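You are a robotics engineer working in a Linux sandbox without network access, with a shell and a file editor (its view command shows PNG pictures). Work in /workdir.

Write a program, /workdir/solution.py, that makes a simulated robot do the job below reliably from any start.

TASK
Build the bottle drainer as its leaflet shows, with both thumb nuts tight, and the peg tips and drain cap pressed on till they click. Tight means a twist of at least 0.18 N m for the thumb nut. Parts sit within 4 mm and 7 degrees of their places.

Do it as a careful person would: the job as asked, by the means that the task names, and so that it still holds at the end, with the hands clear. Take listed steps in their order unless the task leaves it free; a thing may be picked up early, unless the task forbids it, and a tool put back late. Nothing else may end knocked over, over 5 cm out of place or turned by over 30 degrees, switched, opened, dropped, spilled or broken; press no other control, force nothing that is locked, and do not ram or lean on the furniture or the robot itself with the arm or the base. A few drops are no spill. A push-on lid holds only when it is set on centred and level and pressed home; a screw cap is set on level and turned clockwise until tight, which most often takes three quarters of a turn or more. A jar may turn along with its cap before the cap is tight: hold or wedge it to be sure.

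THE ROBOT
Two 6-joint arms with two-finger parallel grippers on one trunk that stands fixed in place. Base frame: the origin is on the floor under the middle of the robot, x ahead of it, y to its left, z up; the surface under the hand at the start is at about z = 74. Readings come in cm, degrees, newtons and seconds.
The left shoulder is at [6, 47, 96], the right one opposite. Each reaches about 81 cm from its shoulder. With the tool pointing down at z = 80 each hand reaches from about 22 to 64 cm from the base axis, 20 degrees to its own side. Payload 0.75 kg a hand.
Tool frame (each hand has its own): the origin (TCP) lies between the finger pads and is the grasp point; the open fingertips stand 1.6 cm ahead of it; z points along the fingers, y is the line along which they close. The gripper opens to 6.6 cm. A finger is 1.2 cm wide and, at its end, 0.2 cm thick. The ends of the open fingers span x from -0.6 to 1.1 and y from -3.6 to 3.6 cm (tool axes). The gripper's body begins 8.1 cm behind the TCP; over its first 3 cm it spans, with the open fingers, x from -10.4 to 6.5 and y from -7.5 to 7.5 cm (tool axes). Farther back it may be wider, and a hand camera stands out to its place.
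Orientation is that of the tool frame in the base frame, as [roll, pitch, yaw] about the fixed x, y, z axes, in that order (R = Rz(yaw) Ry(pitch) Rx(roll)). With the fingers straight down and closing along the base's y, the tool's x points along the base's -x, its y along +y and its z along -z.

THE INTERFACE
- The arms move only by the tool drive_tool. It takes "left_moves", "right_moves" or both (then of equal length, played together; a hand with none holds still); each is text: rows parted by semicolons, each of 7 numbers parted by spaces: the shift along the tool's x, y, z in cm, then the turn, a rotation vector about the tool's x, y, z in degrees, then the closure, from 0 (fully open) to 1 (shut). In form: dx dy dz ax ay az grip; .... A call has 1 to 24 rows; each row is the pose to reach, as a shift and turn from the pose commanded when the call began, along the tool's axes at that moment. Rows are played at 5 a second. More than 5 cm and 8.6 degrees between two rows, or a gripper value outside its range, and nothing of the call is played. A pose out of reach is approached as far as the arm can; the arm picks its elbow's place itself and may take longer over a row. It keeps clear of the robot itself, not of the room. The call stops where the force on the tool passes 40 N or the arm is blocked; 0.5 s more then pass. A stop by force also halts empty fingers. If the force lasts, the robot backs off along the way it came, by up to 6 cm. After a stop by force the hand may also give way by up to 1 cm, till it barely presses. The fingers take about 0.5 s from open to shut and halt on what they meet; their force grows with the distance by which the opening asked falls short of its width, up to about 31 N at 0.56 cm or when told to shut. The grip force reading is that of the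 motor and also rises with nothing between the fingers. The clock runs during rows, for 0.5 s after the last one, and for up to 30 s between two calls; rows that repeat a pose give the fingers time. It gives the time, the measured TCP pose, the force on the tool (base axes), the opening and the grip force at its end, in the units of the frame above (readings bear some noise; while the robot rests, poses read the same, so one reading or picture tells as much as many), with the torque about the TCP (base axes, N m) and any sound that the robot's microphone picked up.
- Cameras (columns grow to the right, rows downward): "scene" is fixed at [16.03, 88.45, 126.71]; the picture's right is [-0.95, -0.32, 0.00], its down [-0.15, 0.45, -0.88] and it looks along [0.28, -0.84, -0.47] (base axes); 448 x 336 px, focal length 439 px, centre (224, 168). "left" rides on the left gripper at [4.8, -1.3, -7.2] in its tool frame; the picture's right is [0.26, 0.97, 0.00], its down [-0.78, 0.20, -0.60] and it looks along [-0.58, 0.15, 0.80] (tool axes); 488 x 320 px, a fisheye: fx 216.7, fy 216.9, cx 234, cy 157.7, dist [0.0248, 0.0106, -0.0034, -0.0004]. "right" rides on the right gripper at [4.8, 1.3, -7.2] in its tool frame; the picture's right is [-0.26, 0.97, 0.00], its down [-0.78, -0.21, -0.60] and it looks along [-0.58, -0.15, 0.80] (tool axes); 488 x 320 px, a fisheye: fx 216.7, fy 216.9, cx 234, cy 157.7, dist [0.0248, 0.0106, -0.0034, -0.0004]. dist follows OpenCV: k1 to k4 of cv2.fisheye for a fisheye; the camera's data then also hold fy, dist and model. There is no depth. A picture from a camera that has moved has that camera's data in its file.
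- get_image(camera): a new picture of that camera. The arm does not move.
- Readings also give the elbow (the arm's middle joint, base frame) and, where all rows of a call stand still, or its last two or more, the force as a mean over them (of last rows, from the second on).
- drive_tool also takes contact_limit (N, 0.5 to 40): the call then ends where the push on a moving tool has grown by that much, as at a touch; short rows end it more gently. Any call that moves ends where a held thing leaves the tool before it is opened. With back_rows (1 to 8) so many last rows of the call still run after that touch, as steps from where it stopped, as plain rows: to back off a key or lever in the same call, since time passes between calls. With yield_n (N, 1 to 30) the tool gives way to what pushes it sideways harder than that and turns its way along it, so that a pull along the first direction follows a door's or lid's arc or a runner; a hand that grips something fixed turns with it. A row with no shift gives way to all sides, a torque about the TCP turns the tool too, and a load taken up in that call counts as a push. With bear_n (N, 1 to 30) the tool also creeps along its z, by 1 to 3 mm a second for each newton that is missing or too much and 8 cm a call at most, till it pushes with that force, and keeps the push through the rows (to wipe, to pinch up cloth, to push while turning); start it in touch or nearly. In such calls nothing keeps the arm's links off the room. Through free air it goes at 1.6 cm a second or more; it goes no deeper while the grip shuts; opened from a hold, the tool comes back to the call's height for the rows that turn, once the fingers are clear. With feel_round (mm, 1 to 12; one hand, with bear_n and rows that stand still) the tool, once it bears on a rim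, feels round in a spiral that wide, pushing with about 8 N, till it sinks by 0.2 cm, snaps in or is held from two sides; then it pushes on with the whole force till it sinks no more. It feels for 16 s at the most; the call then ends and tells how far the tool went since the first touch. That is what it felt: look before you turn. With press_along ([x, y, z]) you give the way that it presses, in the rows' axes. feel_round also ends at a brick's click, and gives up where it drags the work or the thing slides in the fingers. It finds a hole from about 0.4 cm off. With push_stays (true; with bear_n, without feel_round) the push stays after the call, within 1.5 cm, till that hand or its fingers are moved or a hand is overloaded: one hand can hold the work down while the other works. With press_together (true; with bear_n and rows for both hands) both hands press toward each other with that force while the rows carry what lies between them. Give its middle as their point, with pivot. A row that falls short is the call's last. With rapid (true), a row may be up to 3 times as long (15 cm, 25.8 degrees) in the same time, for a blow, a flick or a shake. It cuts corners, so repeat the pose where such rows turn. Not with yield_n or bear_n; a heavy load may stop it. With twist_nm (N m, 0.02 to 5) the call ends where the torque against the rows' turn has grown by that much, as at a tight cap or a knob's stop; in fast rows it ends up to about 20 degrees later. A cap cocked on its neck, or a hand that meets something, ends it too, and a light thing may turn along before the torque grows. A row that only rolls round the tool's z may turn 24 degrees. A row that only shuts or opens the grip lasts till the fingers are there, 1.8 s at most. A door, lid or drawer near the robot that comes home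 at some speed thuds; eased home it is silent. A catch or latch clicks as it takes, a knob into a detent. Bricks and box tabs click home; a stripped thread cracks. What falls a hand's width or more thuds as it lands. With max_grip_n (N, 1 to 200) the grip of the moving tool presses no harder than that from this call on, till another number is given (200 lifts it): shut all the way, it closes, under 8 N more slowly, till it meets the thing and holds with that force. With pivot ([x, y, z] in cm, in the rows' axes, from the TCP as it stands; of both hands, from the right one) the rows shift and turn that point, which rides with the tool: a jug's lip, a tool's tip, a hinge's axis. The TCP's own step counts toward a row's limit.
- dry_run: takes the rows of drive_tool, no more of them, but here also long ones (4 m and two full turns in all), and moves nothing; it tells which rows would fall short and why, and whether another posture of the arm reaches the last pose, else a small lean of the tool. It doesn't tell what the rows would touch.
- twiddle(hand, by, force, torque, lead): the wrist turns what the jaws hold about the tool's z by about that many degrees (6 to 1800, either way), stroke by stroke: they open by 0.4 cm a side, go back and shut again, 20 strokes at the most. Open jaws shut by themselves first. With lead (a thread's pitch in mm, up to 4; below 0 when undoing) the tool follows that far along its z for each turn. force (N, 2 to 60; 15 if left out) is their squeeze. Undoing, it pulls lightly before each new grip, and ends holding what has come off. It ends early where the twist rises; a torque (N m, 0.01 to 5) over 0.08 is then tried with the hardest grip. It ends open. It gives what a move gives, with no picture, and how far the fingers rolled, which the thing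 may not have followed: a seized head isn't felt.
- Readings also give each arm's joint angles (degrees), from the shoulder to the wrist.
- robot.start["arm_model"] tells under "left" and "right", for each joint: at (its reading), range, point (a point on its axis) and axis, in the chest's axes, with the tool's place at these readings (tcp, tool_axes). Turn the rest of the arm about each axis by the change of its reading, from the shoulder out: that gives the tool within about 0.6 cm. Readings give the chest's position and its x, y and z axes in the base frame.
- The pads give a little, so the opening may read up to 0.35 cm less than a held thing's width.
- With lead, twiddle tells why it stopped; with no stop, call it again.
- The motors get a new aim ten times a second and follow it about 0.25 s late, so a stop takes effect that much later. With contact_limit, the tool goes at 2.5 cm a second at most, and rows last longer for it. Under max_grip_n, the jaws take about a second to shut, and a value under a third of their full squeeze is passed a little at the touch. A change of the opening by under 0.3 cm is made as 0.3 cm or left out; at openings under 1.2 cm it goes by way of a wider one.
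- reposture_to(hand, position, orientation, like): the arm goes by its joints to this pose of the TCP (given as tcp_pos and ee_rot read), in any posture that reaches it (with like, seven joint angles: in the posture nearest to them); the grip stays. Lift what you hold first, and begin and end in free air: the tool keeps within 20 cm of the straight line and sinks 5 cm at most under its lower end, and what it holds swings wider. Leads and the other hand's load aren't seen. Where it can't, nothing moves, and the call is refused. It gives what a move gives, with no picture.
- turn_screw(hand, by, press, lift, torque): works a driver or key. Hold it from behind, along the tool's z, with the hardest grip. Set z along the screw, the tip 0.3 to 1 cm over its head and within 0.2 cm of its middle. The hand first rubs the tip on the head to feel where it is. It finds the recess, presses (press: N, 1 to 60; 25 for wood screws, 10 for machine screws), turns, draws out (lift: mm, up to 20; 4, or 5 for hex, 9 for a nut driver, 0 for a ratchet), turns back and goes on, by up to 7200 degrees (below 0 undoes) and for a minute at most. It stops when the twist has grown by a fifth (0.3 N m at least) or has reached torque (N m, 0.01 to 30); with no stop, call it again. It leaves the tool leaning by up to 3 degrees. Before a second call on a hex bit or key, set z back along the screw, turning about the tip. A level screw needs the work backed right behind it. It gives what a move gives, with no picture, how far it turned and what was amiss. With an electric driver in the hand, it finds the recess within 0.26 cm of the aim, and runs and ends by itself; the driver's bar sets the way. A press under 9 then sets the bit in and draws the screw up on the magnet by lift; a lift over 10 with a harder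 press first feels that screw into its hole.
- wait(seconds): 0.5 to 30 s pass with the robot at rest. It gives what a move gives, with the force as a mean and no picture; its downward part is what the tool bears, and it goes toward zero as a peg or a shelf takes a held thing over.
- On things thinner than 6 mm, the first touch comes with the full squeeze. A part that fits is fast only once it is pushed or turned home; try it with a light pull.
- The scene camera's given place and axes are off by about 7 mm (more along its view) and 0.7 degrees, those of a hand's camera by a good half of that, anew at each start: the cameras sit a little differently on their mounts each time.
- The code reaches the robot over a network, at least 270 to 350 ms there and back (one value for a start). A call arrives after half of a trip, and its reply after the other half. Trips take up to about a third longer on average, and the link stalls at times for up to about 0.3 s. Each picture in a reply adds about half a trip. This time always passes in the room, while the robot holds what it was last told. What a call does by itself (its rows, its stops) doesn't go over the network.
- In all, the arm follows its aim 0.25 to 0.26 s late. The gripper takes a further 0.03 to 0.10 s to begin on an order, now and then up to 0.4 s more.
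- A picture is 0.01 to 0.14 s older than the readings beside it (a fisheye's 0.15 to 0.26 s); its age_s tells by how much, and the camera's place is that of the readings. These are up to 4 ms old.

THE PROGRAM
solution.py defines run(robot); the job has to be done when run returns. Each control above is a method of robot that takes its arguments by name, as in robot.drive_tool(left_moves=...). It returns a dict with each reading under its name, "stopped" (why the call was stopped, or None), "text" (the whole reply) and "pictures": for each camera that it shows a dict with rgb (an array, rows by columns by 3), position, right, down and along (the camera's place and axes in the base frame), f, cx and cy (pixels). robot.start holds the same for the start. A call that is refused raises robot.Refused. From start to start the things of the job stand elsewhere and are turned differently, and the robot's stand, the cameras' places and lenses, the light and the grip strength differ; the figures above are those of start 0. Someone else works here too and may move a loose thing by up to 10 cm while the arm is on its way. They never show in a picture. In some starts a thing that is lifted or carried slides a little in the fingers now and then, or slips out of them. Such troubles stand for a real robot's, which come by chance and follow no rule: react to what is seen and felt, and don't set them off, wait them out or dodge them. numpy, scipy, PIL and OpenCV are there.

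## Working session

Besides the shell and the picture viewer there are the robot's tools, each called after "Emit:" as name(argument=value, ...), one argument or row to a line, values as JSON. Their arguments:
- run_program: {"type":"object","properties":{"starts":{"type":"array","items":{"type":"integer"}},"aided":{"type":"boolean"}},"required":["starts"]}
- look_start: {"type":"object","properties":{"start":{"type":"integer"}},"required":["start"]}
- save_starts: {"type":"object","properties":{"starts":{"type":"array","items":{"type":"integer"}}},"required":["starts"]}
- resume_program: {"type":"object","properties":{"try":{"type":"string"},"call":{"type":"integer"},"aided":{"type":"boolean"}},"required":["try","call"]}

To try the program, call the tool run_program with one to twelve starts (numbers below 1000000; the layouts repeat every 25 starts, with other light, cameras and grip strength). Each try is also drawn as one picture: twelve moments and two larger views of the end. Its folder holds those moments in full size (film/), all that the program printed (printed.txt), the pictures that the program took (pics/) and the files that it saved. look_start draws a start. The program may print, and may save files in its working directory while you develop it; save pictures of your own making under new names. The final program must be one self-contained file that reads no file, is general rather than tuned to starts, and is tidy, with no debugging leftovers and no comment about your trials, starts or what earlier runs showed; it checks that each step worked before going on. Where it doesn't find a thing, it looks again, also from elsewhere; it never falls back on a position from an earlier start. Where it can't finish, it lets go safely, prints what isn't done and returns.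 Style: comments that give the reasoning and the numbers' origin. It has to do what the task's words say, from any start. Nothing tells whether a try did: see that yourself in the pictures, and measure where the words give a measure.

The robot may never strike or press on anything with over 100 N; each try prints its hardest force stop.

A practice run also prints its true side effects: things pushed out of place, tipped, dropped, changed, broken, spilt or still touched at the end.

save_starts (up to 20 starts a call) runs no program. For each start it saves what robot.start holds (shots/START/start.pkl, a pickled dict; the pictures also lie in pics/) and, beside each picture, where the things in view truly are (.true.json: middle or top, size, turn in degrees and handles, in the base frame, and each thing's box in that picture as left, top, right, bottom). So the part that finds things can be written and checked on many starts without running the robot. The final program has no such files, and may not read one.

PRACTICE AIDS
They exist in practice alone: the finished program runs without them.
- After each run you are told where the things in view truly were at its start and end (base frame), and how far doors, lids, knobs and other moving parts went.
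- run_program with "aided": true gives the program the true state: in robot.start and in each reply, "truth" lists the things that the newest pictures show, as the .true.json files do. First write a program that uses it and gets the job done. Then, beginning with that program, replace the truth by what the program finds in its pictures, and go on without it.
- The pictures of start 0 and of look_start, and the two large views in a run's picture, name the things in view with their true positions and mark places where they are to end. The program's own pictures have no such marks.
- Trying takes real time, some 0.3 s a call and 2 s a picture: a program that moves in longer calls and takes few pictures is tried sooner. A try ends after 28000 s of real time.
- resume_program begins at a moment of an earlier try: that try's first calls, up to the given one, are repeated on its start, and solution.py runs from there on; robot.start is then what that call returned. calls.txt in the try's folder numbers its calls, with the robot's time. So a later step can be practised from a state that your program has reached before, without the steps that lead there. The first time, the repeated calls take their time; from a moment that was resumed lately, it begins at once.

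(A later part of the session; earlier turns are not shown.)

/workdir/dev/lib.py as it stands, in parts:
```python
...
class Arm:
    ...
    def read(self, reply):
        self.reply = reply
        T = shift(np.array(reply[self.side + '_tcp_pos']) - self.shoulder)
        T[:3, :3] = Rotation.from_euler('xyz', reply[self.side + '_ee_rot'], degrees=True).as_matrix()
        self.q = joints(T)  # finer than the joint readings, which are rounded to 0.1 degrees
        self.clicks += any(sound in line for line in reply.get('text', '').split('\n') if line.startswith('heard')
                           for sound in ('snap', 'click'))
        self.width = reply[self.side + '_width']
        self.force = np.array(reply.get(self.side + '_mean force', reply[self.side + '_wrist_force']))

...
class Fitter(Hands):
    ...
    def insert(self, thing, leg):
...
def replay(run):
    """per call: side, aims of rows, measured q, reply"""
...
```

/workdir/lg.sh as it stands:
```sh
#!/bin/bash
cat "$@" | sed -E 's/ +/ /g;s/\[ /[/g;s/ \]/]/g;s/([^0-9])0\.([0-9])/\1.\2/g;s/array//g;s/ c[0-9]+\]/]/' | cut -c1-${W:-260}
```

Emit:
run_program(
  starts=[25,26,27,28,29,30,31,32,33,34],
  aided=true,
)

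```text
start 25: the program ran to its end; ended at 1701 s after 652 calls; force stops 0; side effects: none; picture: runs/012_start25/film.png
truly, at the start (base frame, cm): drainer base middle [49.4, 7.3, 76.2], turned 95.0 degrees; saucer hoop middle [56.3, 44.9, 78.9], turned 0.0 degrees; bottle peg middle [46.4, -16.2, 80.8], turned -90.0 degrees; saucer hoop middle [56.4, 40.7, 78.9], turned 0.0 degrees; bottle peg middle [46.3, -22.2, 80.8], turned -90.0 degrees; saucer hoop middle [56.4, 36.5, 78.9], turned 0.0 degrees; bottle peg middle [52.4, -16.2, 80.8], turned -90.0 degrees; saucer hoop middle [56.4, 31.2, 78.9], turned 0.0 degrees; bottle peg middle [52.3, -22.2, 80.8], turned -90.0 degrees; square post middle [58.4, -16.3, 82.9], turned -90.0 degrees; square post middle [58.3, -22.3, 82.9], turned -90.0 degrees; cross bar middle [26.3, -0.7, 74.5], turned 105.0 degrees; cutlery box middle [35.3, 33.7, 77.6], turned 103.0 degrees; cutlery divider middle [34.7, 43.2, 79.0], turned -104.0 degrees; peg tip middle [31.9, 26.2, 75.1], turned 131.0 degrees; peg tip middle [35.4, 13.7, 75.1], turned 157.0 degrees
truly, at the end (base frame, cm): drainer base middle [43.2, 7.3, 76.2], turned 85.0 degrees; saucer hoop middle [56.3, 44.9, 78.9], turned 0.0 degrees; bottle peg middle [46.4, -16.2, 80.8], turned -90.0 degrees; saucer hoop middle [56.4, 40.7, 78.9], turned 0.0 degrees; bottle peg middle [46.3, -22.2, 80.8], turned -90.0 degrees; saucer hoop middle [56.4, 36.5, 78.9], turned 0.0 degrees; bottle peg middle [52.4, -16.2, 80.8], turned -90.0 degrees; saucer hoop middle [56.4, 31.2, 78.9], turned 0.0 degrees; bottle peg middle [52.3, -22.2, 80.8], turned -90.0 degrees; square post middle [36.8, 19.9, 83.5], turned -7.0 degrees; square post middle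 [34.8, -4.0, 83.5], turned -8.0 degrees; cross bar middle [35.8, 7.9, 90.5], turned 86.0 degrees; cutlery box middle [35.3, 33.7, 77.6], turned 103.0 degrees; cutlery divider middle [34.7, 43.2, 79.0], turned -104.0 degrees; peg tip middle [31.9, 26.2, 75.1], turned 131.0 degrees; peg tip middle [26.3, 19.0, 75.1], turned 25.0 degrees
6 T 2685 cpu 52

start 26: the program ran to its end; ended at 1403 s after 586 calls; force stops 0; side effects: drainer nut1 is still touched; picture: runs/012_start26/film.png
truly, at the start (base frame, cm): drainer base middle [56.9, 7.3, 76.2], turned -88.0 degrees; saucer hoop middle [61.4, 40.9, 78.9], turned -1.0 degrees; bottle peg middle [50.8, -14.3, 80.8], turned -85.0 degrees; saucer hoop middle [61.3, 36.7, 78.9], turned -1.0 degrees; bottle peg middle [51.3, -20.3, 80.8], turned -85.0 degrees; saucer hoop middle [61.2, 32.5, 78.9], turned -1.0 degrees; bottle peg middle [56.8, -13.8, 80.8], turned -85.0 degrees; saucer hoop middle [61.1, 27.3, 78.9], turned -1.0 degrees; bottle peg middle [57.3, -19.8, 80.8], turned -85.0 degrees; square post middle [62.8, -13.3, 82.9], turned -85.0 degrees; square post middle [63.3, -19.3, 82.9], turned -85.0 degrees; cross bar middle [33.7, 14.5, 74.5], turned -97.0 degrees; cutlery box middle [31.8, 35.7, 77.6], turned -57.0 degrees; cutlery divider middle [42.5, 30.1, 79.0], turned -113.0 degrees; peg tip middle [34.2, -4.6, 75.1], turned 95.0 degrees; peg tip middle [49.2, 28.6, 75.1], turned -131.0 degrees
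truly, at the end (base frame, cm): drainer base middle [50.0, 7.4, 76.2], turned -93.0 degrees; saucer hoop middle [61.4, 40.9, 78.9], turned -1.0 degrees; bottle peg middle [48.7, -14.4, 80.8], turned -78.0 degrees; saucer hoop middle [61.3, 36.7, 78.9], turned -1.0 degrees; bottle peg middle [48.8, -20.4, 80.8], turned -78.0 degrees; saucer hoop middle [61.2, 32.5, 78.9], turned -1.0 degrees; bottle peg middle [54.7, -14.3, 80.8], turned -100.0 degrees; saucer hoop middle [61.1, 27.3, 78.9], turned -1.0 degrees; bottle peg middle [50.6, -31.8, 74.6], turned 91.0 degrees; square post middle [58.4, 18.9, 83.5], turned -3.0 degrees; square post middle [49.3, -10.2, 74.6], turned -95.0 degrees; cross bar middle [70.3, 21.9, 90.1], turned 14.0 degrees; cutlery box middle [31.8, 35.7, 77.6], turned -57.0 degrees; cutlery divider middle [42.5, 30.1, 79.0], turned -113.0 degrees; peg tip middle [34.2, -4.6, 75.1], turned 95.0 degrees; peg tip middle [49.2, 28.6, 75.1], turned -131.0 degrees
5 T 2392 cpu 66

start 27: the program ran to its end; ended at 723 s after 306 calls; force stops 1, the hardest at 40 N; side effects: drainer nut1 is still touched; picture: runs/012_start27/film.png
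truly, at the start (base frame, cm): drainer base middle [58.6, 7.7, 76.2], turned -90.0 degrees; saucer hoop middle [63.6, 42.4, 78.9], turned 24.0 degrees; bottle peg middle [47.9, -14.0, 80.8], turned -88.0 degrees; saucer hoop middle [65.3, 38.6, 78.9], turned 24.0 degrees; bottle peg middle [48.1, -20.0, 80.8], turned -88.0 degrees; saucer hoop middle [67.0, 34.8, 78.9], turned 24.0 degrees; bottle peg middle [53.9, -13.8, 80.8], turned -88.0 degrees; saucer hoop middle [69.2, 30.0, 78.9], turned 24.0 degrees; bottle peg middle [54.1, -19.8, 80.8], turned -88.0 degrees; square post middle [59.9, -13.6, 82.9], turned -88.0 degrees; square post middle [60.1, -19.6, 82.9], turned -88.0 degrees; cross bar middle [37.3, 13.1, 74.5], turned -90.0 degrees; cutlery box middle [47.1, 32.8, 77.6], turned 175.0 degrees; cutlery divider middle [48.6, 42.1, 79.0], turned -112.0 degrees; peg tip middle [44.0, 19.1, 75.1], turned 126.0 degrees; peg tip middle [43.8, 5.0, 75.1], turned -43.0 degrees
truly, at the end (base frame, cm): drainer base middle [51.6, 7.9, 76.2], turned -91.0 degrees; saucer hoop middle [63.6, 42.4, 78.9], turned 24.0 degrees; bottle peg middle [47.9, -14.0, 80.8], turned -89.0 degrees; saucer hoop middle [65.3, 38.6, 78.9], turned 24.0 degrees; bottle peg middle [48.0, -20.0, 80.8], turned -89.0 degrees; saucer hoop middle [67.0, 34.8, 78.9], turned 24.0 degrees; bottle peg middle [53.9, -13.9, 80.8], turned -89.0 degrees; saucer hoop middle [69.2, 30.0, 78.9], turned 24.0 degrees; bottle peg middle [54.0, -19.9, 80.8], turned -89.0 degrees; square post middle [59.2, 19.6, 84.1], turned -1.0 degrees; square post middle [58.8, -4.3, 83.5], turned -91.0 degrees; cross bar middle [58.9, 7.5, 90.8], turned -91.0 degrees; cutlery box middle [47.1, 32.8, 77.6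], turned 175.0 degrees; cutlery divider middle [48.6, 42.1, 79.0], turned -112.0 degrees; peg tip middle [35.7, 30.0, 75.1], turned -54.0 degrees; peg tip middle [35.5, -16.5, 75.1], turned -133.0 degrees
5 T 1251 cpu 50

start 28: the program ran to its end; ended at 2132 s after 892 calls; force stops 0; side effects: filter mineral tipped; filter mineral was pushed out of place; picture: runs/012_start28/film.png
truly, at the start (base frame, cm): drainer base middle [63.2, -6.3, 76.2], turned -85.0 degrees; saucer hoop middle [61.8, 28.3, 78.9], turned 19.0 degrees; bottle peg middle [47.7, -31.6, 80.8], turned -78.0 degrees; saucer hoop middle [63.1, 24.3, 78.9], turned 19.0 degrees; bottle peg middle [49.0, -37.5, 80.8], turned -78.0 degrees; saucer hoop middle [64.5, 20.3, 78.9], turned 19.0 degrees; bottle peg middle [53.6, -30.3, 80.8], turned -78.0 degrees; saucer hoop middle [66.3, 15.3, 78.9], turned 19.0 degrees; bottle peg middle [54.9, -36.2, 80.8], turned -78.0 degrees; square post middle [59.5, -29.0, 82.9], turned -78.0 degrees; square post middle [60.7, -34.9, 82.9], turned -78.0 degrees; cross bar middle [37.0, 2.1, 74.5], turned -84.0 degrees; cutlery box middle [46.8, 17.3, 77.6], turned 36.0 degrees; cutlery divider middle [44.1, 26.7, 79.0], turned -89.0 degrees; peg tip middle [38.1, 19.0, 75.1], turned -118.0 degrees; peg tip middle [37.2, -22.8, 75.1], turned 60.0 degrees
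truly, at the end (base frame, cm): drainer base middle [48.9, -10.5, 76.2], turned -114.0 degrees; saucer hoop middle [61.8, 28.3, 78.9], turned 19.0 degrees; bottle peg middle [48.2, -34.2, 80.8], turned -69.0 degrees; saucer hoop middle [63.1, 24.3, 78.9], turned 19.0 degrees; bottle peg middle [51.4, -39.2, 80.8], turned -47.0 degrees; saucer hoop middle [64.5, 20.3, 78.9], turned 19.0 degrees; bottle peg middle [53.2, -31.1, 80.8], turned -59.0 degrees; saucer hoop middle [66.3, 15.3, 78.9], turned 19.0 degrees; bottle peg middle [56.6, -35.5, 80.9], turned -69.0 degrees; square post middle [53.4, -51.3, 76.3], turned 164.0 degrees; square post middle [40.6, -31.0, 76.3], turned 122.0 degrees; cross bar middle [52.8, -37.5, 77.7], turned 122.0 degrees; cutlery box middle [46.8, 17.3, 77.6], turned 36.0 degrees; cutlery divider middle [44.1, 26.7, 79.0], turned -89.0 degrees; peg tip middle [38.1, 19.0, 75.1], turned -118.0 degrees; peg tip middle [35.9, -23.1, 75.1], turned 71.0 degrees
6 T 3665 cpu 69

start 29: the program ran to its end; ended at 1365 s after 582 calls; force stops 0; side effects: drainer nut0 is still touched; picture: runs/012_start29/film.png
truly, at the start (base frame, cm): drainer base middle [58.6, 5.8, 76.2], turned -91.0 degrees; saucer hoop middle [60.8, 39.4, 78.9], turned 5.0 degrees; bottle peg middle [51.7, -17.4, 80.8], turned -94.0 degrees; saucer hoop middle [61.1, 35.2, 78.9], turned 5.0 degrees; bottle peg middle [51.4, -23.4, 80.8], turned -94.0 degrees; saucer hoop middle [61.5, 31.0, 78.9], turned 5.0 degrees; bottle peg middle [57.7, -17.8, 80.8], turned -94.0 degrees; saucer hoop middle [61.9, 25.8, 78.9], turned 5.0 degrees; bottle peg middle [57.3, -23.8, 80.8], turned -94.0 degrees; square post middle [63.7, -18.2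, 82.9], turned -94.0 degrees; square post middle [63.3, -24.2, 82.9], turned -94.0 degrees; cross bar middle [35.0, 0.4, 74.5], turned -93.0 degrees; cutlery box middle [42.2, 28.2, 77.6], turned -88.0 degrees; cutlery divider middle [49.4, 36.4, 79.0], turned -72.0 degrees; peg tip middle [34.2, 29.4, 75.1], turned -90.0 degrees; peg tip middle [51.2, 29.1, 75.1], turned -34.0 degrees
truly, at the end (base frame, cm): drainer base middle [49.9, 4.2, 76.2], turned -92.0 degrees; saucer hoop middle [60.8, 39.4, 78.9], turned 5.0 degrees; bottle peg middle [51.6, -17.4, 80.8], turned -94.0 degrees; saucer hoop middle [61.1, 35.2, 78.9], turned 5.0 degrees; bottle peg middle [51.1, -23.4, 80.8], turned -94.0 degrees; saucer hoop middle [61.5, 31.0, 78.9], turned 5.0 degrees; bottle peg middle [57.6, -17.8, 80.8], turned -94.0 degrees; saucer hoop middle [61.9, 25.8, 78.9], turned 5.0 degrees; bottle peg middle [57.1, -23.8, 80.8], turned -94.0 degrees; square post middle [57.8, 15.9, 83.5], turned 85.0 degrees; square post middle [57.0, -8.1, 83.5], turned -92.0 degrees; cross bar middle [57.6, 3.9, 90.5], turned -92.0 degrees; cutlery box middle [42.2, 28.2, 77.6], turned -88.0 degrees; cutlery divider middle [49.4, 36.4, 79.0], turned -72.0 degrees; peg tip middle [34.2, 29.4, 75.1], turned -90.0 degrees; peg tip middle [51.2, 29.1, 75.1], turned -34.0 degrees
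5 T 2277 cpu 56

start 30: the program ran to its end; ended at 616 s after 236 calls; force stops 0; side effects: none; picture: runs/012_start30/film.png
truly, at the start (base frame, cm): drainer base middle [58.4, 5.4, 76.2], turned -95.0 degrees; saucer hoop middle [55.7, 39.9, 78.9], turned -4.0 degrees; bottle peg middle [54.2, -18.1, 80.8], turned -114.0 degrees; saucer hoop middle [55.4, 35.7, 78.9], turned -4.0 degrees; bottle peg middle [51.7, -23.5, 80.8], turned -114.0 degrees; saucer hoop middle [55.2, 31.5, 78.9], turned -4.0 degrees; bottle peg middle [59.7, -20.5, 80.8], turned -114.0 degrees; saucer hoop middle [54.8, 26.3, 78.9], turned -4.0 degrees; bottle peg middle [57.2, -26.0, 80.8], turned -114.0 degrees; square post middle [65.1, -23.0, 82.9], turned -114.0 degrees; square post middle [62.7, -28.5, 82.9], turned -114.0 degrees; cross bar middle [32.5, 4.5, 74.5], turned -90.0 degrees; cutlery box middle [33.1, 36.7, 77.6], turned 53.0 degrees; cutlery divider middle [43.7, 30.7, 79.0], turned -105.0 degrees; peg tip middle [43.8, 16.9, 75.1], turned 4.0 degrees; peg tip middle [40.3, 20.7, 75.1], turned 162.0 degrees
truly, at the end (base frame, cm): drainer base middle [48.8, 3.5, 76.2], turned -96.0 degrees; saucer hoop middle [55.7, 39.9, 78.9], turned -4.0 degrees; bottle peg middle [54.2, -18.1, 80.8], turned -114.0 degrees; saucer hoop middle [55.4, 35.7, 78.9], turned -4.0 degrees; bottle peg middle [51.7, -23.5, 80.8], turned -114.0 degrees; saucer hoop middle [55.2, 31.5, 78.9], turned -4.0 degrees; bottle peg middle [59.7, -20.5, 80.8], turned -114.0 degrees; saucer hoop middle [54.8, 26.3, 78.9], turned -4.0 degrees; bottle peg middle [57.2, -26.0, 80.8], turned -114.0 degrees; square post middle [65.1, -23.0, 82.9], turned -114.0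 degrees; square post middle [62.7, -28.5, 82.9], turned -114.0 degrees; cross bar middle [32.5, 4.5, 74.5], turned -90.0 degrees; cutlery box middle [33.1, 36.7, 77.6], turned 53.0 degrees; cutlery divider middle [43.7, 30.7, 79.0], turned -105.0 degrees; peg tip middle [30.4, 25.3, 75.1], turned 136.0 degrees; peg tip middle [39.5, 24.3, 75.1], turned -48.0 degrees
1 T 1006 cpu 42

start 31: the program ran to its end; ended at 2305 s after 967 calls; force stops 1, the hardest at 40 N; side effects: drainer tip0 on the floor; drainer tip1 on the floor; drainer pot is still touched; drainer nut0 is still touched; picture: runs/012_start31/film.png
truly, at the start (base frame, cm): drainer base middle [49.3, 13.8, 76.2], turned -89.0 degrees; saucer hoop middle [57.9, 49.6, 78.9], turned 3.0 degrees; bottle peg middle [44.2, -10.4, 80.8], turned -88.0 degrees; saucer hoop middle [58.1, 45.4, 78.9], turned 3.0 degrees; bottle peg middle [44.4, -16.4, 80.8], turned -88.0 degrees; saucer hoop middle [58.4, 41.2, 78.9], turned 3.0 degrees; bottle peg middle [50.2, -10.1, 80.8], turned -88.0 degrees; saucer hoop middle [58.6, 35.9, 78.9], turned 3.0 degrees; bottle peg middle [50.4, -16.1, 80.8], turned -88.0 degrees; square post middle [56.2, -9.9, 82.9], turned -88.0 degrees; square post middle [56.4, -15.9, 82.9], turned -88.0 degrees; cross bar middle [25.3, 9.5, 74.5], turned -87.0 degrees; cutlery box middle [38.3, 37.3, 77.6], turned -71.0 degrees; cutlery divider middle [39.0, 47.4, 79.0], turned -107.0 degrees; peg tip middle [27.4, 47.5, 75.1], turned -139.0 degrees; peg tip middle [29.0, 38.5, 75.1], turned 0.0 degrees
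truly, at the end (base frame, cm): drainer base middle [37.3, 42.0, 77.1], turned -28.0 degrees; saucer hoop middle [62.0, 55.8, 78.9], turned -9.0 degrees; bottle peg middle [44.1, -10.4, 80.8], turned -88.0 degrees; saucer hoop middle [61.4, 51.6, 78.9], turned -9.0 degrees; bottle peg middle [44.3, -16.4, 80.8], turned -88.0 degrees; saucer hoop middle [60.7, 47.5, 78.9], turned -9.0 degrees; bottle peg middle [50.1, -10.2, 80.8], turned -88.0 degrees; saucer hoop middle [60.1, 43.3, 78.9], turned -9.0 degrees; bottle peg middle [50.3, -16.2, 80.8], turned -88.0 degrees; square post middle [29.7, 54.5, 83.6], turned 58.0 degrees; square post middle [50.8, 43.2, 85.5], turned 59.0 degrees; cross bar middle [39.9, 49.1, 91.5], turned -28.0 degrees; cutlery box middle [21.4, 51.7, 77.6], turned -28.0 degrees; cutlery divider middle [35.0, 58.6, 79.0], turned 172.0 degrees; peg tip middle [26.3, -7.6, 75.1], turned -51.0 degrees; thumb nut middle [29.2, 54.9, 91.9], turned 136.0 degrees
6 T 3941 cpu 85

start 32: the program ran to its end; ended at 1831 s after 735 calls; force stops 0; side effects: none; picture: runs/012_start32/film.png
truly, at the start (base frame, cm): drainer base middle [50.3, 3.4, 76.2], turned -97.0 degrees; saucer hoop middle [54.7, 40.0, 78.9], turned 1.0 degrees; bottle peg middle [54.6, -21.7, 80.8], turned -86.0 degrees; saucer hoop middle [54.7, 35.8, 78.9], turned 1.0 degrees; bottle peg middle [55.0, -27.7, 80.8], turned -86.0 degrees; saucer hoop middle [54.8, 31.6, 78.9], turned 1.0 degrees; bottle peg middle [60.6, -21.3, 80.8], turned -86.0 degrees; saucer hoop middle [54.9, 26.3, 78.9], turned 1.0 degrees; bottle peg middle [61.0, -27.3, 80.8], turned -86.0 degrees; square post middle [66.6, -20.9, 82.9], turned -86.0 degrees;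 square post middle [67.0, -26.9, 82.9], turned -86.0 degrees; cross bar middle [33.6, 8.9, 74.5], turned -88.0 degrees; cutlery box middle [33.3, 32.2, 77.6], turned -108.0 degrees; cutlery divider middle [44.2, 30.9, 79.0], turned -88.0 degrees; peg tip middle [28.0, 15.4, 75.1], turned 99.0 degrees; peg tip middle [29.3, 21.6, 75.1], turned -68.0 degrees
truly, at the end (base frame, cm): drainer base middle [44.6, -19.6, 76.2], turned -128.0 degrees; saucer hoop middle [54.7, 40.0, 78.9], turned 1.0 degrees; bottle peg middle [56.7, -26.1, 80.9], turned -74.0 degrees; saucer hoop middle [54.7, 35.8, 78.9], turned 1.0 degrees; bottle peg middle [58.4, -31.8, 80.9], turned -75.0 degrees; saucer hoop middle [54.8, 31.6, 78.9], turned 1.0 degrees; bottle peg middle [62.4, -24.3, 80.9], turned -74.0 degrees; saucer hoop middle [54.9, 26.3, 78.9], turned 1.0 degrees; bottle peg middle [64.2, -30.1, 80.9], turned -74.0 degrees; square post middle [57.8, -14.7, 83.5], turned 49.0 degrees; square post middle [43.0, -33.6, 83.5], turned -40.0 degrees; cross bar middle [50.4, -24.1, 90.5], turned -128.0 degrees; cutlery box middle [33.3, 32.2, 77.6], turned -108.0 degrees; cutlery divider middle [44.2, 30.9, 79.0], turned -88.0 degrees; peg tip middle [28.0, 15.4, 75.1], turned 99.0 degrees; peg tip middle [29.3, 21.6, 75.1], turned -68.0 degrees
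6 T 3190 cpu 54

start 33: the program ran to its end; ended at 587 s after 245 calls; force stops 0; side effects: drainer nut1 is still touched; picture: runs/012_start33/film.png
truly, at the start (base frame, cm): drainer base middle [57.8, 3.6, 76.2], turned 98.0 degrees; saucer hoop middle [56.8, 40.4, 78.9], turned -1.0 degrees; bottle peg middle [52.8, -18.9, 80.8], turned -107.0 degrees; saucer hoop middle [56.7, 36.2, 78.9], turned -1.0 degrees; bottle peg middle [51.1, -24.7, 80.8], turned -107.0 degrees; saucer hoop middle [56.7, 32.0, 78.9], turned -1.0 degrees; bottle peg middle [58.5, -20.7, 80.8], turned -107.0 degrees; saucer hoop middle [56.6, 26.7, 78.9], turned -1.0 degrees; bottle peg middle [56.8, -26.4, 80.8], turned -107.0 degrees; square post middle [64.3, -22.4, 82.9], turned -107.0 degrees; square post middle [62.6, -28.1, 82.9], turned -107.0 degrees; cross bar middle [29.6, 9.4, 74.5], turned -91.0 degrees; cutlery box middle [39.9, 26.9, 77.6], turned -86.0 degrees; cutlery divider middle [38.3, 38.6, 79.0], turned -97.0 degrees; peg tip middle [40.0, 20.4, 75.1], turned 140.0 degrees; peg tip middle [40.4, -5.0, 75.1], turned -163.0 degrees
truly, at the end (base frame, cm): drainer base middle [46.2, 2.7, 76.2], turned 96.0 degrees; saucer hoop middle [56.8, 40.4, 78.9], turned -1.0 degrees; bottle peg middle [52.6, -18.9, 80.8], turned -107.0 degrees; saucer hoop middle [56.7, 36.2, 78.9], turned -1.0 degrees; bottle peg middle [50.9, -24.7, 80.8], turned -107.0 degrees; saucer hoop middle [56.7, 32.0, 78.9], turned -1.0 degrees; bottle peg middle [58.3, -20.7, 80.8], turned -107.0 degrees; saucer hoop middle [56.6, 26.7, 78.9], turned -1.0 degrees; bottle peg middle [56.6, -26.4, 80.8], turned -107.0 degrees; square post middle [40.2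, -10.0, 83.5], turned 6.0 degrees; square post middle [37.6, 13.8, 83.5], turned 6.0 degrees; cross bar middle [38.8, 1.8, 90.5], turned 96.0 degrees; cutlery box middle [39.9, 26.9, 77.6], turned -86.0 degrees; cutlery divider middle [38.3, 38.6, 79.0], turned -97.0 degrees; peg tip middle [32.7, -19.8, 75.1], turned 91.0 degrees; peg tip middle [43.4, 32.6, 75.1], turned 14.0 degrees
5 T 1052 cpu 36

start 34: the program ran to its end; ended at 1391 s after 586 calls; force stops 0; side effects: none; picture: runs/012_start34/film.png
truly, at the start (base frame, cm): drainer base middle [48.3, -0.7, 76.2], turned -89.0 degrees; saucer hoop middle [58.0, 35.4, 78.9], turned -2.0 degrees; bottle peg middle [43.6, -23.4, 80.8], turned -110.0 degrees; saucer hoop middle [57.8, 31.2, 78.9], turned -2.0 degrees; bottle peg middle [41.6, -29.1, 80.8], turned -110.0 degrees; saucer hoop middle [57.7, 27.0, 78.9], turned -2.0 degrees; bottle peg middle [49.3, -25.4, 80.8], turned -110.0 degrees; saucer hoop middle [57.4, 21.7, 78.9], turned -2.0 degrees; bottle peg middle [47.3, -31.1, 80.8], turned -110.0 degrees; square post middle [54.9, -27.5, 82.9], turned -110.0 degrees; square post middle [52.9, -33.1, 82.9], turned -110.0 degrees; cross bar middle [28.2, -6.4, 74.5], turned 99.0 degrees; cutlery box middle [39.4, 22.8, 77.6], turned -39.0 degrees; cutlery divider middle [44.2, 33.0, 79.0], turned -72.0 degrees; peg tip middle [31.8, 11.5, 75.1], turned -8.0 degrees; peg tip middle [29.6, 21.1, 75.1], turned -169.0 degrees
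truly, at the end (base frame, cm): drainer base middle [43.7, -0.5, 76.2], turned -89.0 degrees; saucer hoop middle [58.1, 35.5, 78.9], turned -3.0 degrees; bottle peg middle [43.6, -23.4, 80.8], turned -110.0 degrees; saucer hoop middle [57.9, 31.3, 78.9], turned -3.0 degrees; bottle peg middle [41.6, -29.1, 80.8], turned -110.0 degrees; saucer hoop middle [57.7, 27.1, 78.9], turned -3.0 degrees; bottle peg middle [49.2, -25.5, 80.8], turned -110.0 degrees; saucer hoop middle [57.4, 21.8, 78.9], turned -3.0 degrees; bottle peg middle [47.2, -31.1, 80.8], turned -110.0 degrees; square post middle [52.0, 15.2, 76.5], turned -60.0 degrees; square post middle [51.2, -12.2, 83.5], turned -89.0 degrees; cross bar middle [50.7, -0.9, 86.5], turned 92.0 degrees; cutlery box middle [34.4, 25.6, 77.6], turned -36.0 degrees; cutlery divider middle [44.1, 33.3, 79.0], turned -69.0 degrees; peg tip middle [28.8, 11.3, 75.1], turned -159.0 degrees; peg tip middle [29.6, 21.1, 75.1], turned -169.0 degrees
5 T 2127 cpu 60
```

```bash
cd /workdir; cat > sm.py <<'E'
# one-line summary of each run's log
import sys,re
for f in sys.argv[1:]:
    o=[]
    for l in open(f+'/out.txt'):
        m=re.match(r'\[(\d+) (\d+)s c\d+\] +(.*)',l)
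        if not m:
            if 'Error' in l or 'Failed:' in l: o.append(l.strip()[:70])
            continue
        t=m[3]
        if t.startswith('====='): w=t.split(); o.append('%s:%s'%(w[-3][:3],w[-2]))
        elif t.startswith('TROUBLE'): o.append('**@%s %s**'%(m[1],' '.join(t.split()[2:])[:60].replace('the ','')))
        elif t.startswith('stroke'):
            if o[-1].startswith('~'): o.pop()
            o.append('~'+t.split()[2])
        elif 'torque grew' in t:
            if o[-1].startswith('~'): o.pop()
            o.append('T')
        elif t.startswith('looked') and not t.endswith('[]'): o.append('lacks'+t[t.rindex('['):])
        elif t.startswith('REFUSED'): o.append(t[:60])
        elif t.startswith('!') and 'snap' not in t and 'heard' in t: o.append(t[t.index('heard'):][:30])
        elif t.startswith('surveyed') and '24' not in t: o.append(t)
    print(f.split('start')[-1],' '.join(o))
E
python sm.py runs/012_*
```

```text
25 cap:L5 pos:R50 pos:R20 bar:L5 nut:L5 T ~2685 nut:R10 ~2381 **@456 thumb nut is not on its stud** lacks['thumb nut'] lacks['thumb nut'] **@508 no thumb nut was found** lacks['thumb nut'] lacks['thumb nut'] **@556 no thumb nut was found** lacks['thumb nut'] lacks['thumb nut'] **@604 no thumb nut was found** lacks['thumb nut'] lacks['thumb nut'] **@652 no thumb nut was found** lib.Failed: no thumb nut was found
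26 cap:R5 pos:R55s+L45 pos:R35 heard: thud'] **@199 square post did not enter its seat** pos:R35 **@228 square post did not enter its seat** pos:R35 bar:L40 nut:R10+L20 ~2266 **@420 thumb nut is not on its stud** lacks['thumb nut'] lacks['thumb nut'] nut:R15+L20 **@508 thumb nut did not enter its seat** nut:L20 **@534 thumb nut did not enter its seat** nut:L20 **@560 thumb nut did not enter its seat** nut:L20 **@586 thumb nut did not enter its seat** lib.Failed: the thumb nut did not enter its seat
27 cap:R0 pos:R55s+L45 pos:R45 bar:R45+L50 nut:L25 ~810 **@304 thumb nut is not on its stud** lib.Failed: the left arm was stopped: stopped in row 4 (left hand): th
28 **@94 thumb nut was not gripped** cap:R5 pos:R55s pos:R15 bar:R45 nut:L50 ~2770 nut:R25 T T T T T T ~3649 **@726 thumb nut did not get tight** nut:R25 heard: thud, thud', 'stopped i ~23 **@746 thumb nut is not on its stud** lacks['thumb nut', 'bottle peg'] lacks['thumb nut', 'bottle peg'] **@796 no thumb nut was found** lacks['thumb nut', 'bottle peg'] lacks['thumb nut', 'bottle peg'] **@844 no thumb nut was found** lacks['thumb nut', 'bottle peg'] lacks['thumb nut'] **@892 no thumb nut was found** lib.Failed: no thumb nut was found
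29 cap:R5 pos:R55s+L45 pos:R35 bar:L50 nut:R5+L30 ~2471 **@417 thumb nut is not on its stud** lacks['thumb nut'] lacks['thumb nut'] nut:R15+L30 **@504 thumb nut did not enter its seat** nut:L30 **@530 thumb nut did not enter its seat** nut:L30 **@556 thumb nut did not enter its seat** nut:L30 **@582 thumb nut did not enter its seat** lib.Failed: the thumb nut did not enter its seat
30 **@139 base was not gripped** **@164 base was not gripped** **@188 base was not gripped** **@212 base was not gripped** **@236 base was not gripped** lib.Failed: the base was not gripped
31 **@115 base was not gripped** cap:R5 pos:L60s pos:R25 bar:L5 nut:L35 T T ~2346 nut:L5 T ~2683 **@567 left arm was stopped: out of reach** nut:L5 ~452 **@642 left arm was stopped: out of reach** nut:L5 ~1043 **@735 left arm was stopped: out of reach** nut:L5 ~1252 heard: thud, thud', 'stopped i ~1291 heard: thud'] ~1390 **@899 left arm was stopped: out of reach** nut:L5 ~399 heard: thud, thud'] ~809 **@967 thumb nut is not on its stud** lib.Failed: the thumb nut is not on its stud
32 cap:R10 pos:R55s+L45 pos:R25 bar:R45 nut:R5+L30 ~3385 nut:R30 ~3612 **@732 thumb nut did not get tight** lib.Failed: the right arm was stopped: stopped in row 11 (right hand):
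33 cap:L30 pos:R45 pos:R25 bar:L10 nut:R25+L5 **@244 no free way for left arm** lib.Failed: no free way for the left arm
34 cap:R5 pos:R55s **@162 square post did not enter its seat** pos:R55s **@194 square post did not enter its seat** pos:R55s **@224 square post did not enter its seat** pos:R55s **@254 square post did not enter its seat** pos:R55s pos:R10 bar:R35 nut:R10+L20 ~65 **@369 thumb nut is not on its stud** nut:R0+L20 ~65 **@421 thumb nut is not on its stud** nut:L10 ~65 **@460 thumb nut is not on its stud** nut:L10 ~50 **@504 thumb nut is not on its stud** lacks['thumb nut'] lacks['thumb nut'] nut:L10+L20 ~65 **@586 thumb nut is not on its stud** lib.Failed: the thumb nut is not on its stud
```

```bash
cd /workdir && W=150 ./lg.sh runs/012_start25/out.txt | awk '/===== thumb/{f=1} f' | sed 's/nut thumb nut base//' | head -44
```

```text
[223 517s] ===== thumb nut L5 1.42
[226 528s] #19 take thumb nut base [-100] share .79 off [.13 .05 .01 0. -0. 0.]
[229 534s] gripped 2.68 [-.02 0. -.11 .22 .06 .23]
[237 555s] #20 sight thumb nut base [68, -100] share .77 unsure .049 off [-.05 -.03 -.25 -.02 6.03 .01] foot [-.04 .18 .27]
[237 555s] under .78 [-.07 .02]
[240 563s] in [.3 .21 .77] entry 1.00
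[244 569s] #21 sight thumb nut base [63, 81] share .78 unsure .052 off [-.12 .03 .1 -.04 .61 .01] foot [.04 -.11 -.08]
[244 569s] under .72 [.09 -.18]
[247 575s] in [.33 .18 .65] entry 1.00
[249 582s] range -125.00 200.00
[251 589s] stroke 125 125 [.18 .05 .59] .11 2.58
[255 602s] #22  [65] .62 [-.02 -.07 .74] [43.13 6.24 94.2]
[260 621s] stroke 325 450 [.17 -.04 .23] .05 2.58
[264 633s] #23  [73] .65 [-.03 -.02 .6] [43.06 6.2 94.12]
[269 653s] stroke 325 775 [.03 -0. .03] .06 2.58
[273 665s] #24  [73] .53 [-.05 -.02 .55] [43.06 6.24 94.15]
[278 684s] stroke 325 1100 [.05 .01 .16] .06 2.58
[282 697s] #25  [75] .50 [-.05 -.02 .51] [43.07 6.21 94.07]
[287 716s] stroke 325 1425 [.06 .05 .15] .08 2.58
[291 729s] #26  [72] .49 [-.05 -.01 .44] [43.08 6.2 94.17]
[296 748s] stroke 325 1750 [.01 .04 .02] .08 2.58
[300 761s] #27  [73] .57 [-.04 -.01 .31] [43.07 6.22 94.17]
[305 780s] stroke 325 2075 [.03 .02 .12] .04 2.58
[309 793s] #28  [75] .59 [-.04 -.01 .21] [43.04 6.2 94.09]
[314 810s] ! ['stopped in row 4 (left hand): the held thing left the tool (reset)']
[314 810s] stroke 229 2304 [-1.11 1.07 .27] -.05 .00
[319 821s] #29  [67] .50 [-.05 -.1 .39] [43.57 5.55 94.06]
[322 830s] ! ['stopped in row 16 (left hand): the held thing left the tool (reset)']
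[322 830s] stroke 74 2378 [.69 -.9 .34] -.07 .00
[326 836s] #30  [73] .41 [-.06 -.03 .21] [43.52 5.62 93.]
[330 847s] TRUTH drainer base [43.7 5.7 76.2] tilt 0 yaw 91.00 hand 22
[330 847s] ! ['stopped in row 1 (left hand): the held thing left the tool (reset)']
[330 847s] stroke 106 2484 [-.17 -.54 .25] -.08 .00
[334 854s] #31  [65] .36 [-.02 .05 .11] [44.25 5.69 91.68]
[337 864s] ! ['stopped in row 12 (left hand): the held thing left the tool (reset)']
[337 864s] stroke 53 2537 [.88 -.77 .4] -.01 .00
[341 869s] #32  [73] .58 [-.07 -.01 .19] [44.11 5.76 91.1]
[344 877s] ! ['stopped in row 13 (left hand): the held thing left the tool (reset)']
[344 877s] stroke 59 2596 [.88 -.7 .39] -.10 .00
[348 883s] #33  [75] .57 [-.07 -.03 .15] [44.13 5.86 90.66]
[351 891s] ! ['stopped in row 17 (left hand): the held thing left the tool (reset)']
[351 891s] stroke 76 2672 [.71 -.82 .25] -.13 .00
[355 897s] #34  [70] .64 [-.1 -.04 .17] [44.27 5.96 90.24]
[358 903s] ! ['stopped in row 5 (left hand): the torque grew by the amount asked (reset)']
```

```bash
cd /workdir && cat > st.py <<'E'
import sys,re
import numpy as np
num=lambda s:[float(x) for x in re.findall(r'-?\d+\.?\d*',s)]
for f in sys.argv[1:]:
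    o=[];last=None;k=0
    for l in open(f+'/out.txt'):
        t=l[l.find(']')+2:].strip()
        if t.startswith('===== thumb'):
            k+=1
            if k>2: break
            o.append('\n'+f[-2:]+' '+t.split()[-2]); last=None
        elif not k: continue
        elif t.startswith('range'): v=num(t); o.append('r%d'%(v[1]-v[0]))
        elif t.startswith('in '): o.append('in(%.1f %.1f %.1f)'%tuple(num(t)[:3]))
        elif t.startswith('!'): o.append('T' if 'torque' in t else 'L' if 'left the tool' in t else 'R' if 'reach' in t else '!')
        elif t.startswith('stroke') and o[-1] in 'TLR!': o[-1]+='%d'%num(t)[0]
        elif ' nut thumb' in t:
            v=num(t); s=np.array(v[-3:]); o.append('%d'%round(v[-4]*100))
            if last is not None and (np.hypot(*(s-last)[:2])>.3 or abs(s-last)[2]>1): o[-1]+='m%.1f'%np.hypot(*(s-last)[:2])
            last=s
    print(' '.join(o[:70]).replace('0.','.'),end='')
E
python st.py runs/012_*; echo; grep -h "out of reach, appr" runs/012_start31/out.txt | cut -c1-250 | head -2
```

```text
25 L5 in(.3 .2 .8) in(.3 .2 .7) r325 74 60 55 51 44 31 21 L229 39m.8 L74 21m.1 L106 11m.7 L53 19 L59 15 L76 17 T13 
25 R10 in(.3 -.1 .5) r330 112 75 65 57 44 42 32 L101 29m.5 L110 68m.3
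26 R10+L20 in(.1 .2 .6) r145 28 13 4 2 61 60 56 62 86 87 -11 72 68 60 54 59 L51 28 
26 R15+L20 in(.5 .0 1.6) in(.5 -.1 1.6) in(.4 .1 1.6)
27 L25 in(.3 .1 .6) r130 49 50 49 42 38 40 -5 !
28 L50 in(.0 .1 .6) r75 55 54 51 49 43 44 43 42 37 34 33 32 28 30 28 21 22 20 18 12 14 9 9 5 4 4 0 -2 -4 -3 -8 -7 -8 -5 -5 -5 -4 L31 12 L24 
28 R25 in(.1 -.1 .6) r140 58 53 53 47 46 49 44 43 28 35 32 28 23 16 3 T139 3 T48 1 -3 T83 -12m1.0 T81 0m.7
29 R5+L30 in(.1 .1 .6) r125 60 50 48 46 39 38 37 30 25 22 22 16 12 9 6 1 -2 -6 L113 -5 L102 0 L101 72 
29 R15+L30 in(.3 .3 1.6) in(.3 .4 1.5) in(.3 .3 1.6)
31 L35 in(.1 .0 .7) r110 49 46 44 42 39 33 32 30 24 22 20 16 11 10 9 4 0 0 -4 -7 -10 T5 -10 L89 -14m.9 T7 
31 L5 in(.1 .2 .7) r330 56 49 39 31 22 13 3 T102 4 L79 7m.4 L46 7m.6 L45 3m.5 L45 7m.6 L45 4m.7 L45 4m.6 L48 9m.5 L45 3m.6 L45 2m.6 L44 10m.6 R
32 R5+L30 in(.3 .1 .6) r115 55 56 49 42 39 39 38 33 31 24 23 23 19 17 13 7 5 1 1 -5 -4 -3 -2 -6 L87 1 L66 -1 L88 -4 L33 100 L48 1 L66 -5 L68 -1 L67 0 L93 109 L75 6 L28 
32 R30 in(.1 -.0 .5) r100 -46 41 33 25 30 24 24 26 21 18 13 32 15 5 12 6 0 23 3
33 R25+L5
34 R10+L20 in(.1 .1 .2) r175 14 
34 R0+L20 in(.1 .0 .4) r175 14
[567 1425s c68]   ! ['left hand out of reach, approached as far as the arm can: row 11 (row 11: joint 6 at its end (1 is at the shoulder); short by 0.1 cm and 8.0 degrees)']
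[642 1591s c72]   ! ['left hand out of reach, approached as far as the arm can: row 14 (row 14: joint 6 at its end (1 is at the shoulder); short by 0.1 cm and 8.0 degrees)']
```

```bash
cd /workdir && for s in 34 26; do W=150 ./lg.sh runs/012_start$s/out.txt | awk '/===== square post R55s [0-9]|===== square post R35/{f=1} f' | head -11; done; W=150 ./lg.sh runs/012_start30/out.txt | grep -B4 -m1 TROUBLE;  W=150 ./lg.sh runs/012_start28/out.txt | grep -B2 -m1 TROUBLE; python - <<'E'
import sys; sys.path.insert(0,'dev')
from lib import *
for r,ns in (('012_start30',(139,164,188)),('012_start31',(115,)),('012_start28',(94,))):
    print(r,[(o[side+'_width'],o[side+'_tcp_pos']) for n,side,a,q,o in replay(r) if n in ns])
E
grep -h -B3 slid runs/012*/out.txt | grep gripped | cut -c1-60
```

```text
[126 315s] ===== square post R55s 3.72
[128 321s] #6 take square post base [-100] share .70 off [-.03 .06 -0. -.15 .37 -.13]
[131 327s] gripped .43 [-.22 .1 -.21 -.07 -.07 .12]
[141 354s] #7 sight square post base [-100, 55] share .69 unsure .099 off [.23 .01 .21 -.01 -.59 -.56] foot [.21 .12 -.3]
[144 361s] in [.1 .2 2.97] entry 3.40
[148 365s] #8 sight square post base [-100, 55] share .64 unsure .110 off [.07 .02 -.12 -.61 -.77 -.45] foot [.02 .09 .02]
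[150 368s] #9 sight square post base [-100, 55, 57] share .62 unsure .098 off [.06 .01 -.09 -.77 -.79 -.57] foot [.05 .12 .01]
[153 375s] in [.5 .7 3.16] entry 3.40
[157 380s] #10 sight square post base [-100, 56] share .55 unsure .102 off [-.09 .1 .1 -.52 -.22 .51] foot [-.17 .33 .02]
[159 382s] #11 sight square post base [-100, 56, 55] share .61 unsure .082 off [-.21 .08 -.01 -1.03 -.8 .47] foot [-.15 .5 .18]
[162 389s] in [.25 .72 3.36] entry 3.40
[170 415s] ===== square post R35 1.69
[173 423s] #10 take square post base [-100] share .73 off [0. .05 -.01 .05 -.5 -.88]
[176 429s] gripped 1.11 [-.01 -.02 -.01 .19 .17 -.23]
[178 434s] TRUTH bottle peg [48.8 -14.4 80.9] tilt 1 yaw -77.00 hand 17
[178 434s] TRUTH bottle peg [48.5 -20.3 80.9] tilt 4 yaw -78.00 hand 21
[178 434s] TRUTH bottle peg [54.6 -14.4 80.9] tilt 1 yaw -100.00 hand 16
[178 434s] TRUTH bottle peg [55.3 -31.2 80.6] tilt 11 yaw -45.00 hand 30
[179 436s] TRUTH bottle peg [50.6 -31.8 74.6] tilt 90 yaw 91.00 hand 34
[179 436s] ! ['heard: thud']
[182 442s] #11 sight square post base [-100, 54] share .65 unsure .081 off [-.04 .05 .44 1.1 -1.33 .42] foot [.57 -.1 -.31]
[185 449s] in [1.01 .69 5.75] entry 3.40
[118 302s] gripped 1.70 [.18 .14 0. .29 .17 .2]
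[125 318s] #5 take thumb nut base [41] share .69 off [.08 .01 -.01 0. 0. -0.]
[128 324s] gripped 2.70 [.1 .12 .11 -.05 .09 .11]
[135 345s] TRUTH drainer base [48.8 3.5 76.2] tilt 0 yaw -96.00 hand 7
[139 351s] TROUBLE slide_base the base was not gripped
[83 205s] gripped 1.70 [.11 -.02 .02 .1 .46 .17]
[91 225s] #2 take thumb nut base [50] share .66 off [.09 .01 -.01 0. 0. -0.]
[94 231s] TROUBLE slide_base the thumb nut was not gripped
012_start30 [(0.0, [52.67, 5.09, 77.64]), (0.0, [52.44, 4.82, 77.45]), (0.0, [52.5, 4.79, 77.42])]
012_start31 [(3.11, [43.5, 11.77, 78.26])]
012_start28 [(0.0, [43.8, -12.54, 76.17])]
[107 279s c25] gripped 2.70 [ 0.06 -0.04 -0.07  0.05  0.15  
[117 302s c25] gripped 2.03 [ 0.1   0.01  0.02  0.02  0.21 -
[98 240s c26] gripped 2.62 [ 0.17 -0.03 -0.05  0.12  0.43 -0
[108 264s c26] gripped 2.05 [ 0.07  0.02  0.01  0.1   0.23 -
[107 261s c23] gripped 1.73 [ 0.09  0.06 -0.06 -0.1   0.25  
[119 290s c24] gripped 2.03 [ 0.2  -0.   -0.04  0.03  0.58  
[83 205s c22] gripped 1.70 [ 0.11 -0.02  0.02  0.1   0.46  0
[94 231s c23] TROUBLE slide_base the thumb nut was not gripp
[138 343s c28] gripped 2.11 [ 0.08 -0.04 -0.05  0.02  0.25  
[120 296s c23] gripped 2.03 [ 0.16 -0.04 -0.09 -0.2   0.19  
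[128 324s c30] gripped 2.70 [ 0.1   0.12  0.11 -0.05  0.09  
[139 351s c31] TROUBLE slide_base the base was not gripped
[164 420s c34] TROUBLE slide_base the base was not gripped
[188 485s c36] TROUBLE slide_base the base was not gripped
[212 551s c39] TROUBLE slide_base the base was not gripped
[236 616s c42] TROUBLE slide_base the base was not gripped
[104 259s c23] gripped 2.66 [ 0.12  0.13 -0.1  -0.04  0.03 -
[115 289s c23] TROUBLE slide_base the base was not gripped
[139 349s c24] gripped 2.03 [ 0.02 -0.    0.03 -0.03  0.03  
[89 225s c21] gripped 2.05 [ 0.23 -0.03  0.03  0.12  0.28  0
[119 291s c24] gripped 2.04 [ 0.09 -0.    0.02  0.06  0.01  
[94 249s c21] gripped 2.04 [ 0.1  -0.04 -0.02  0.01  0.2  -0
```

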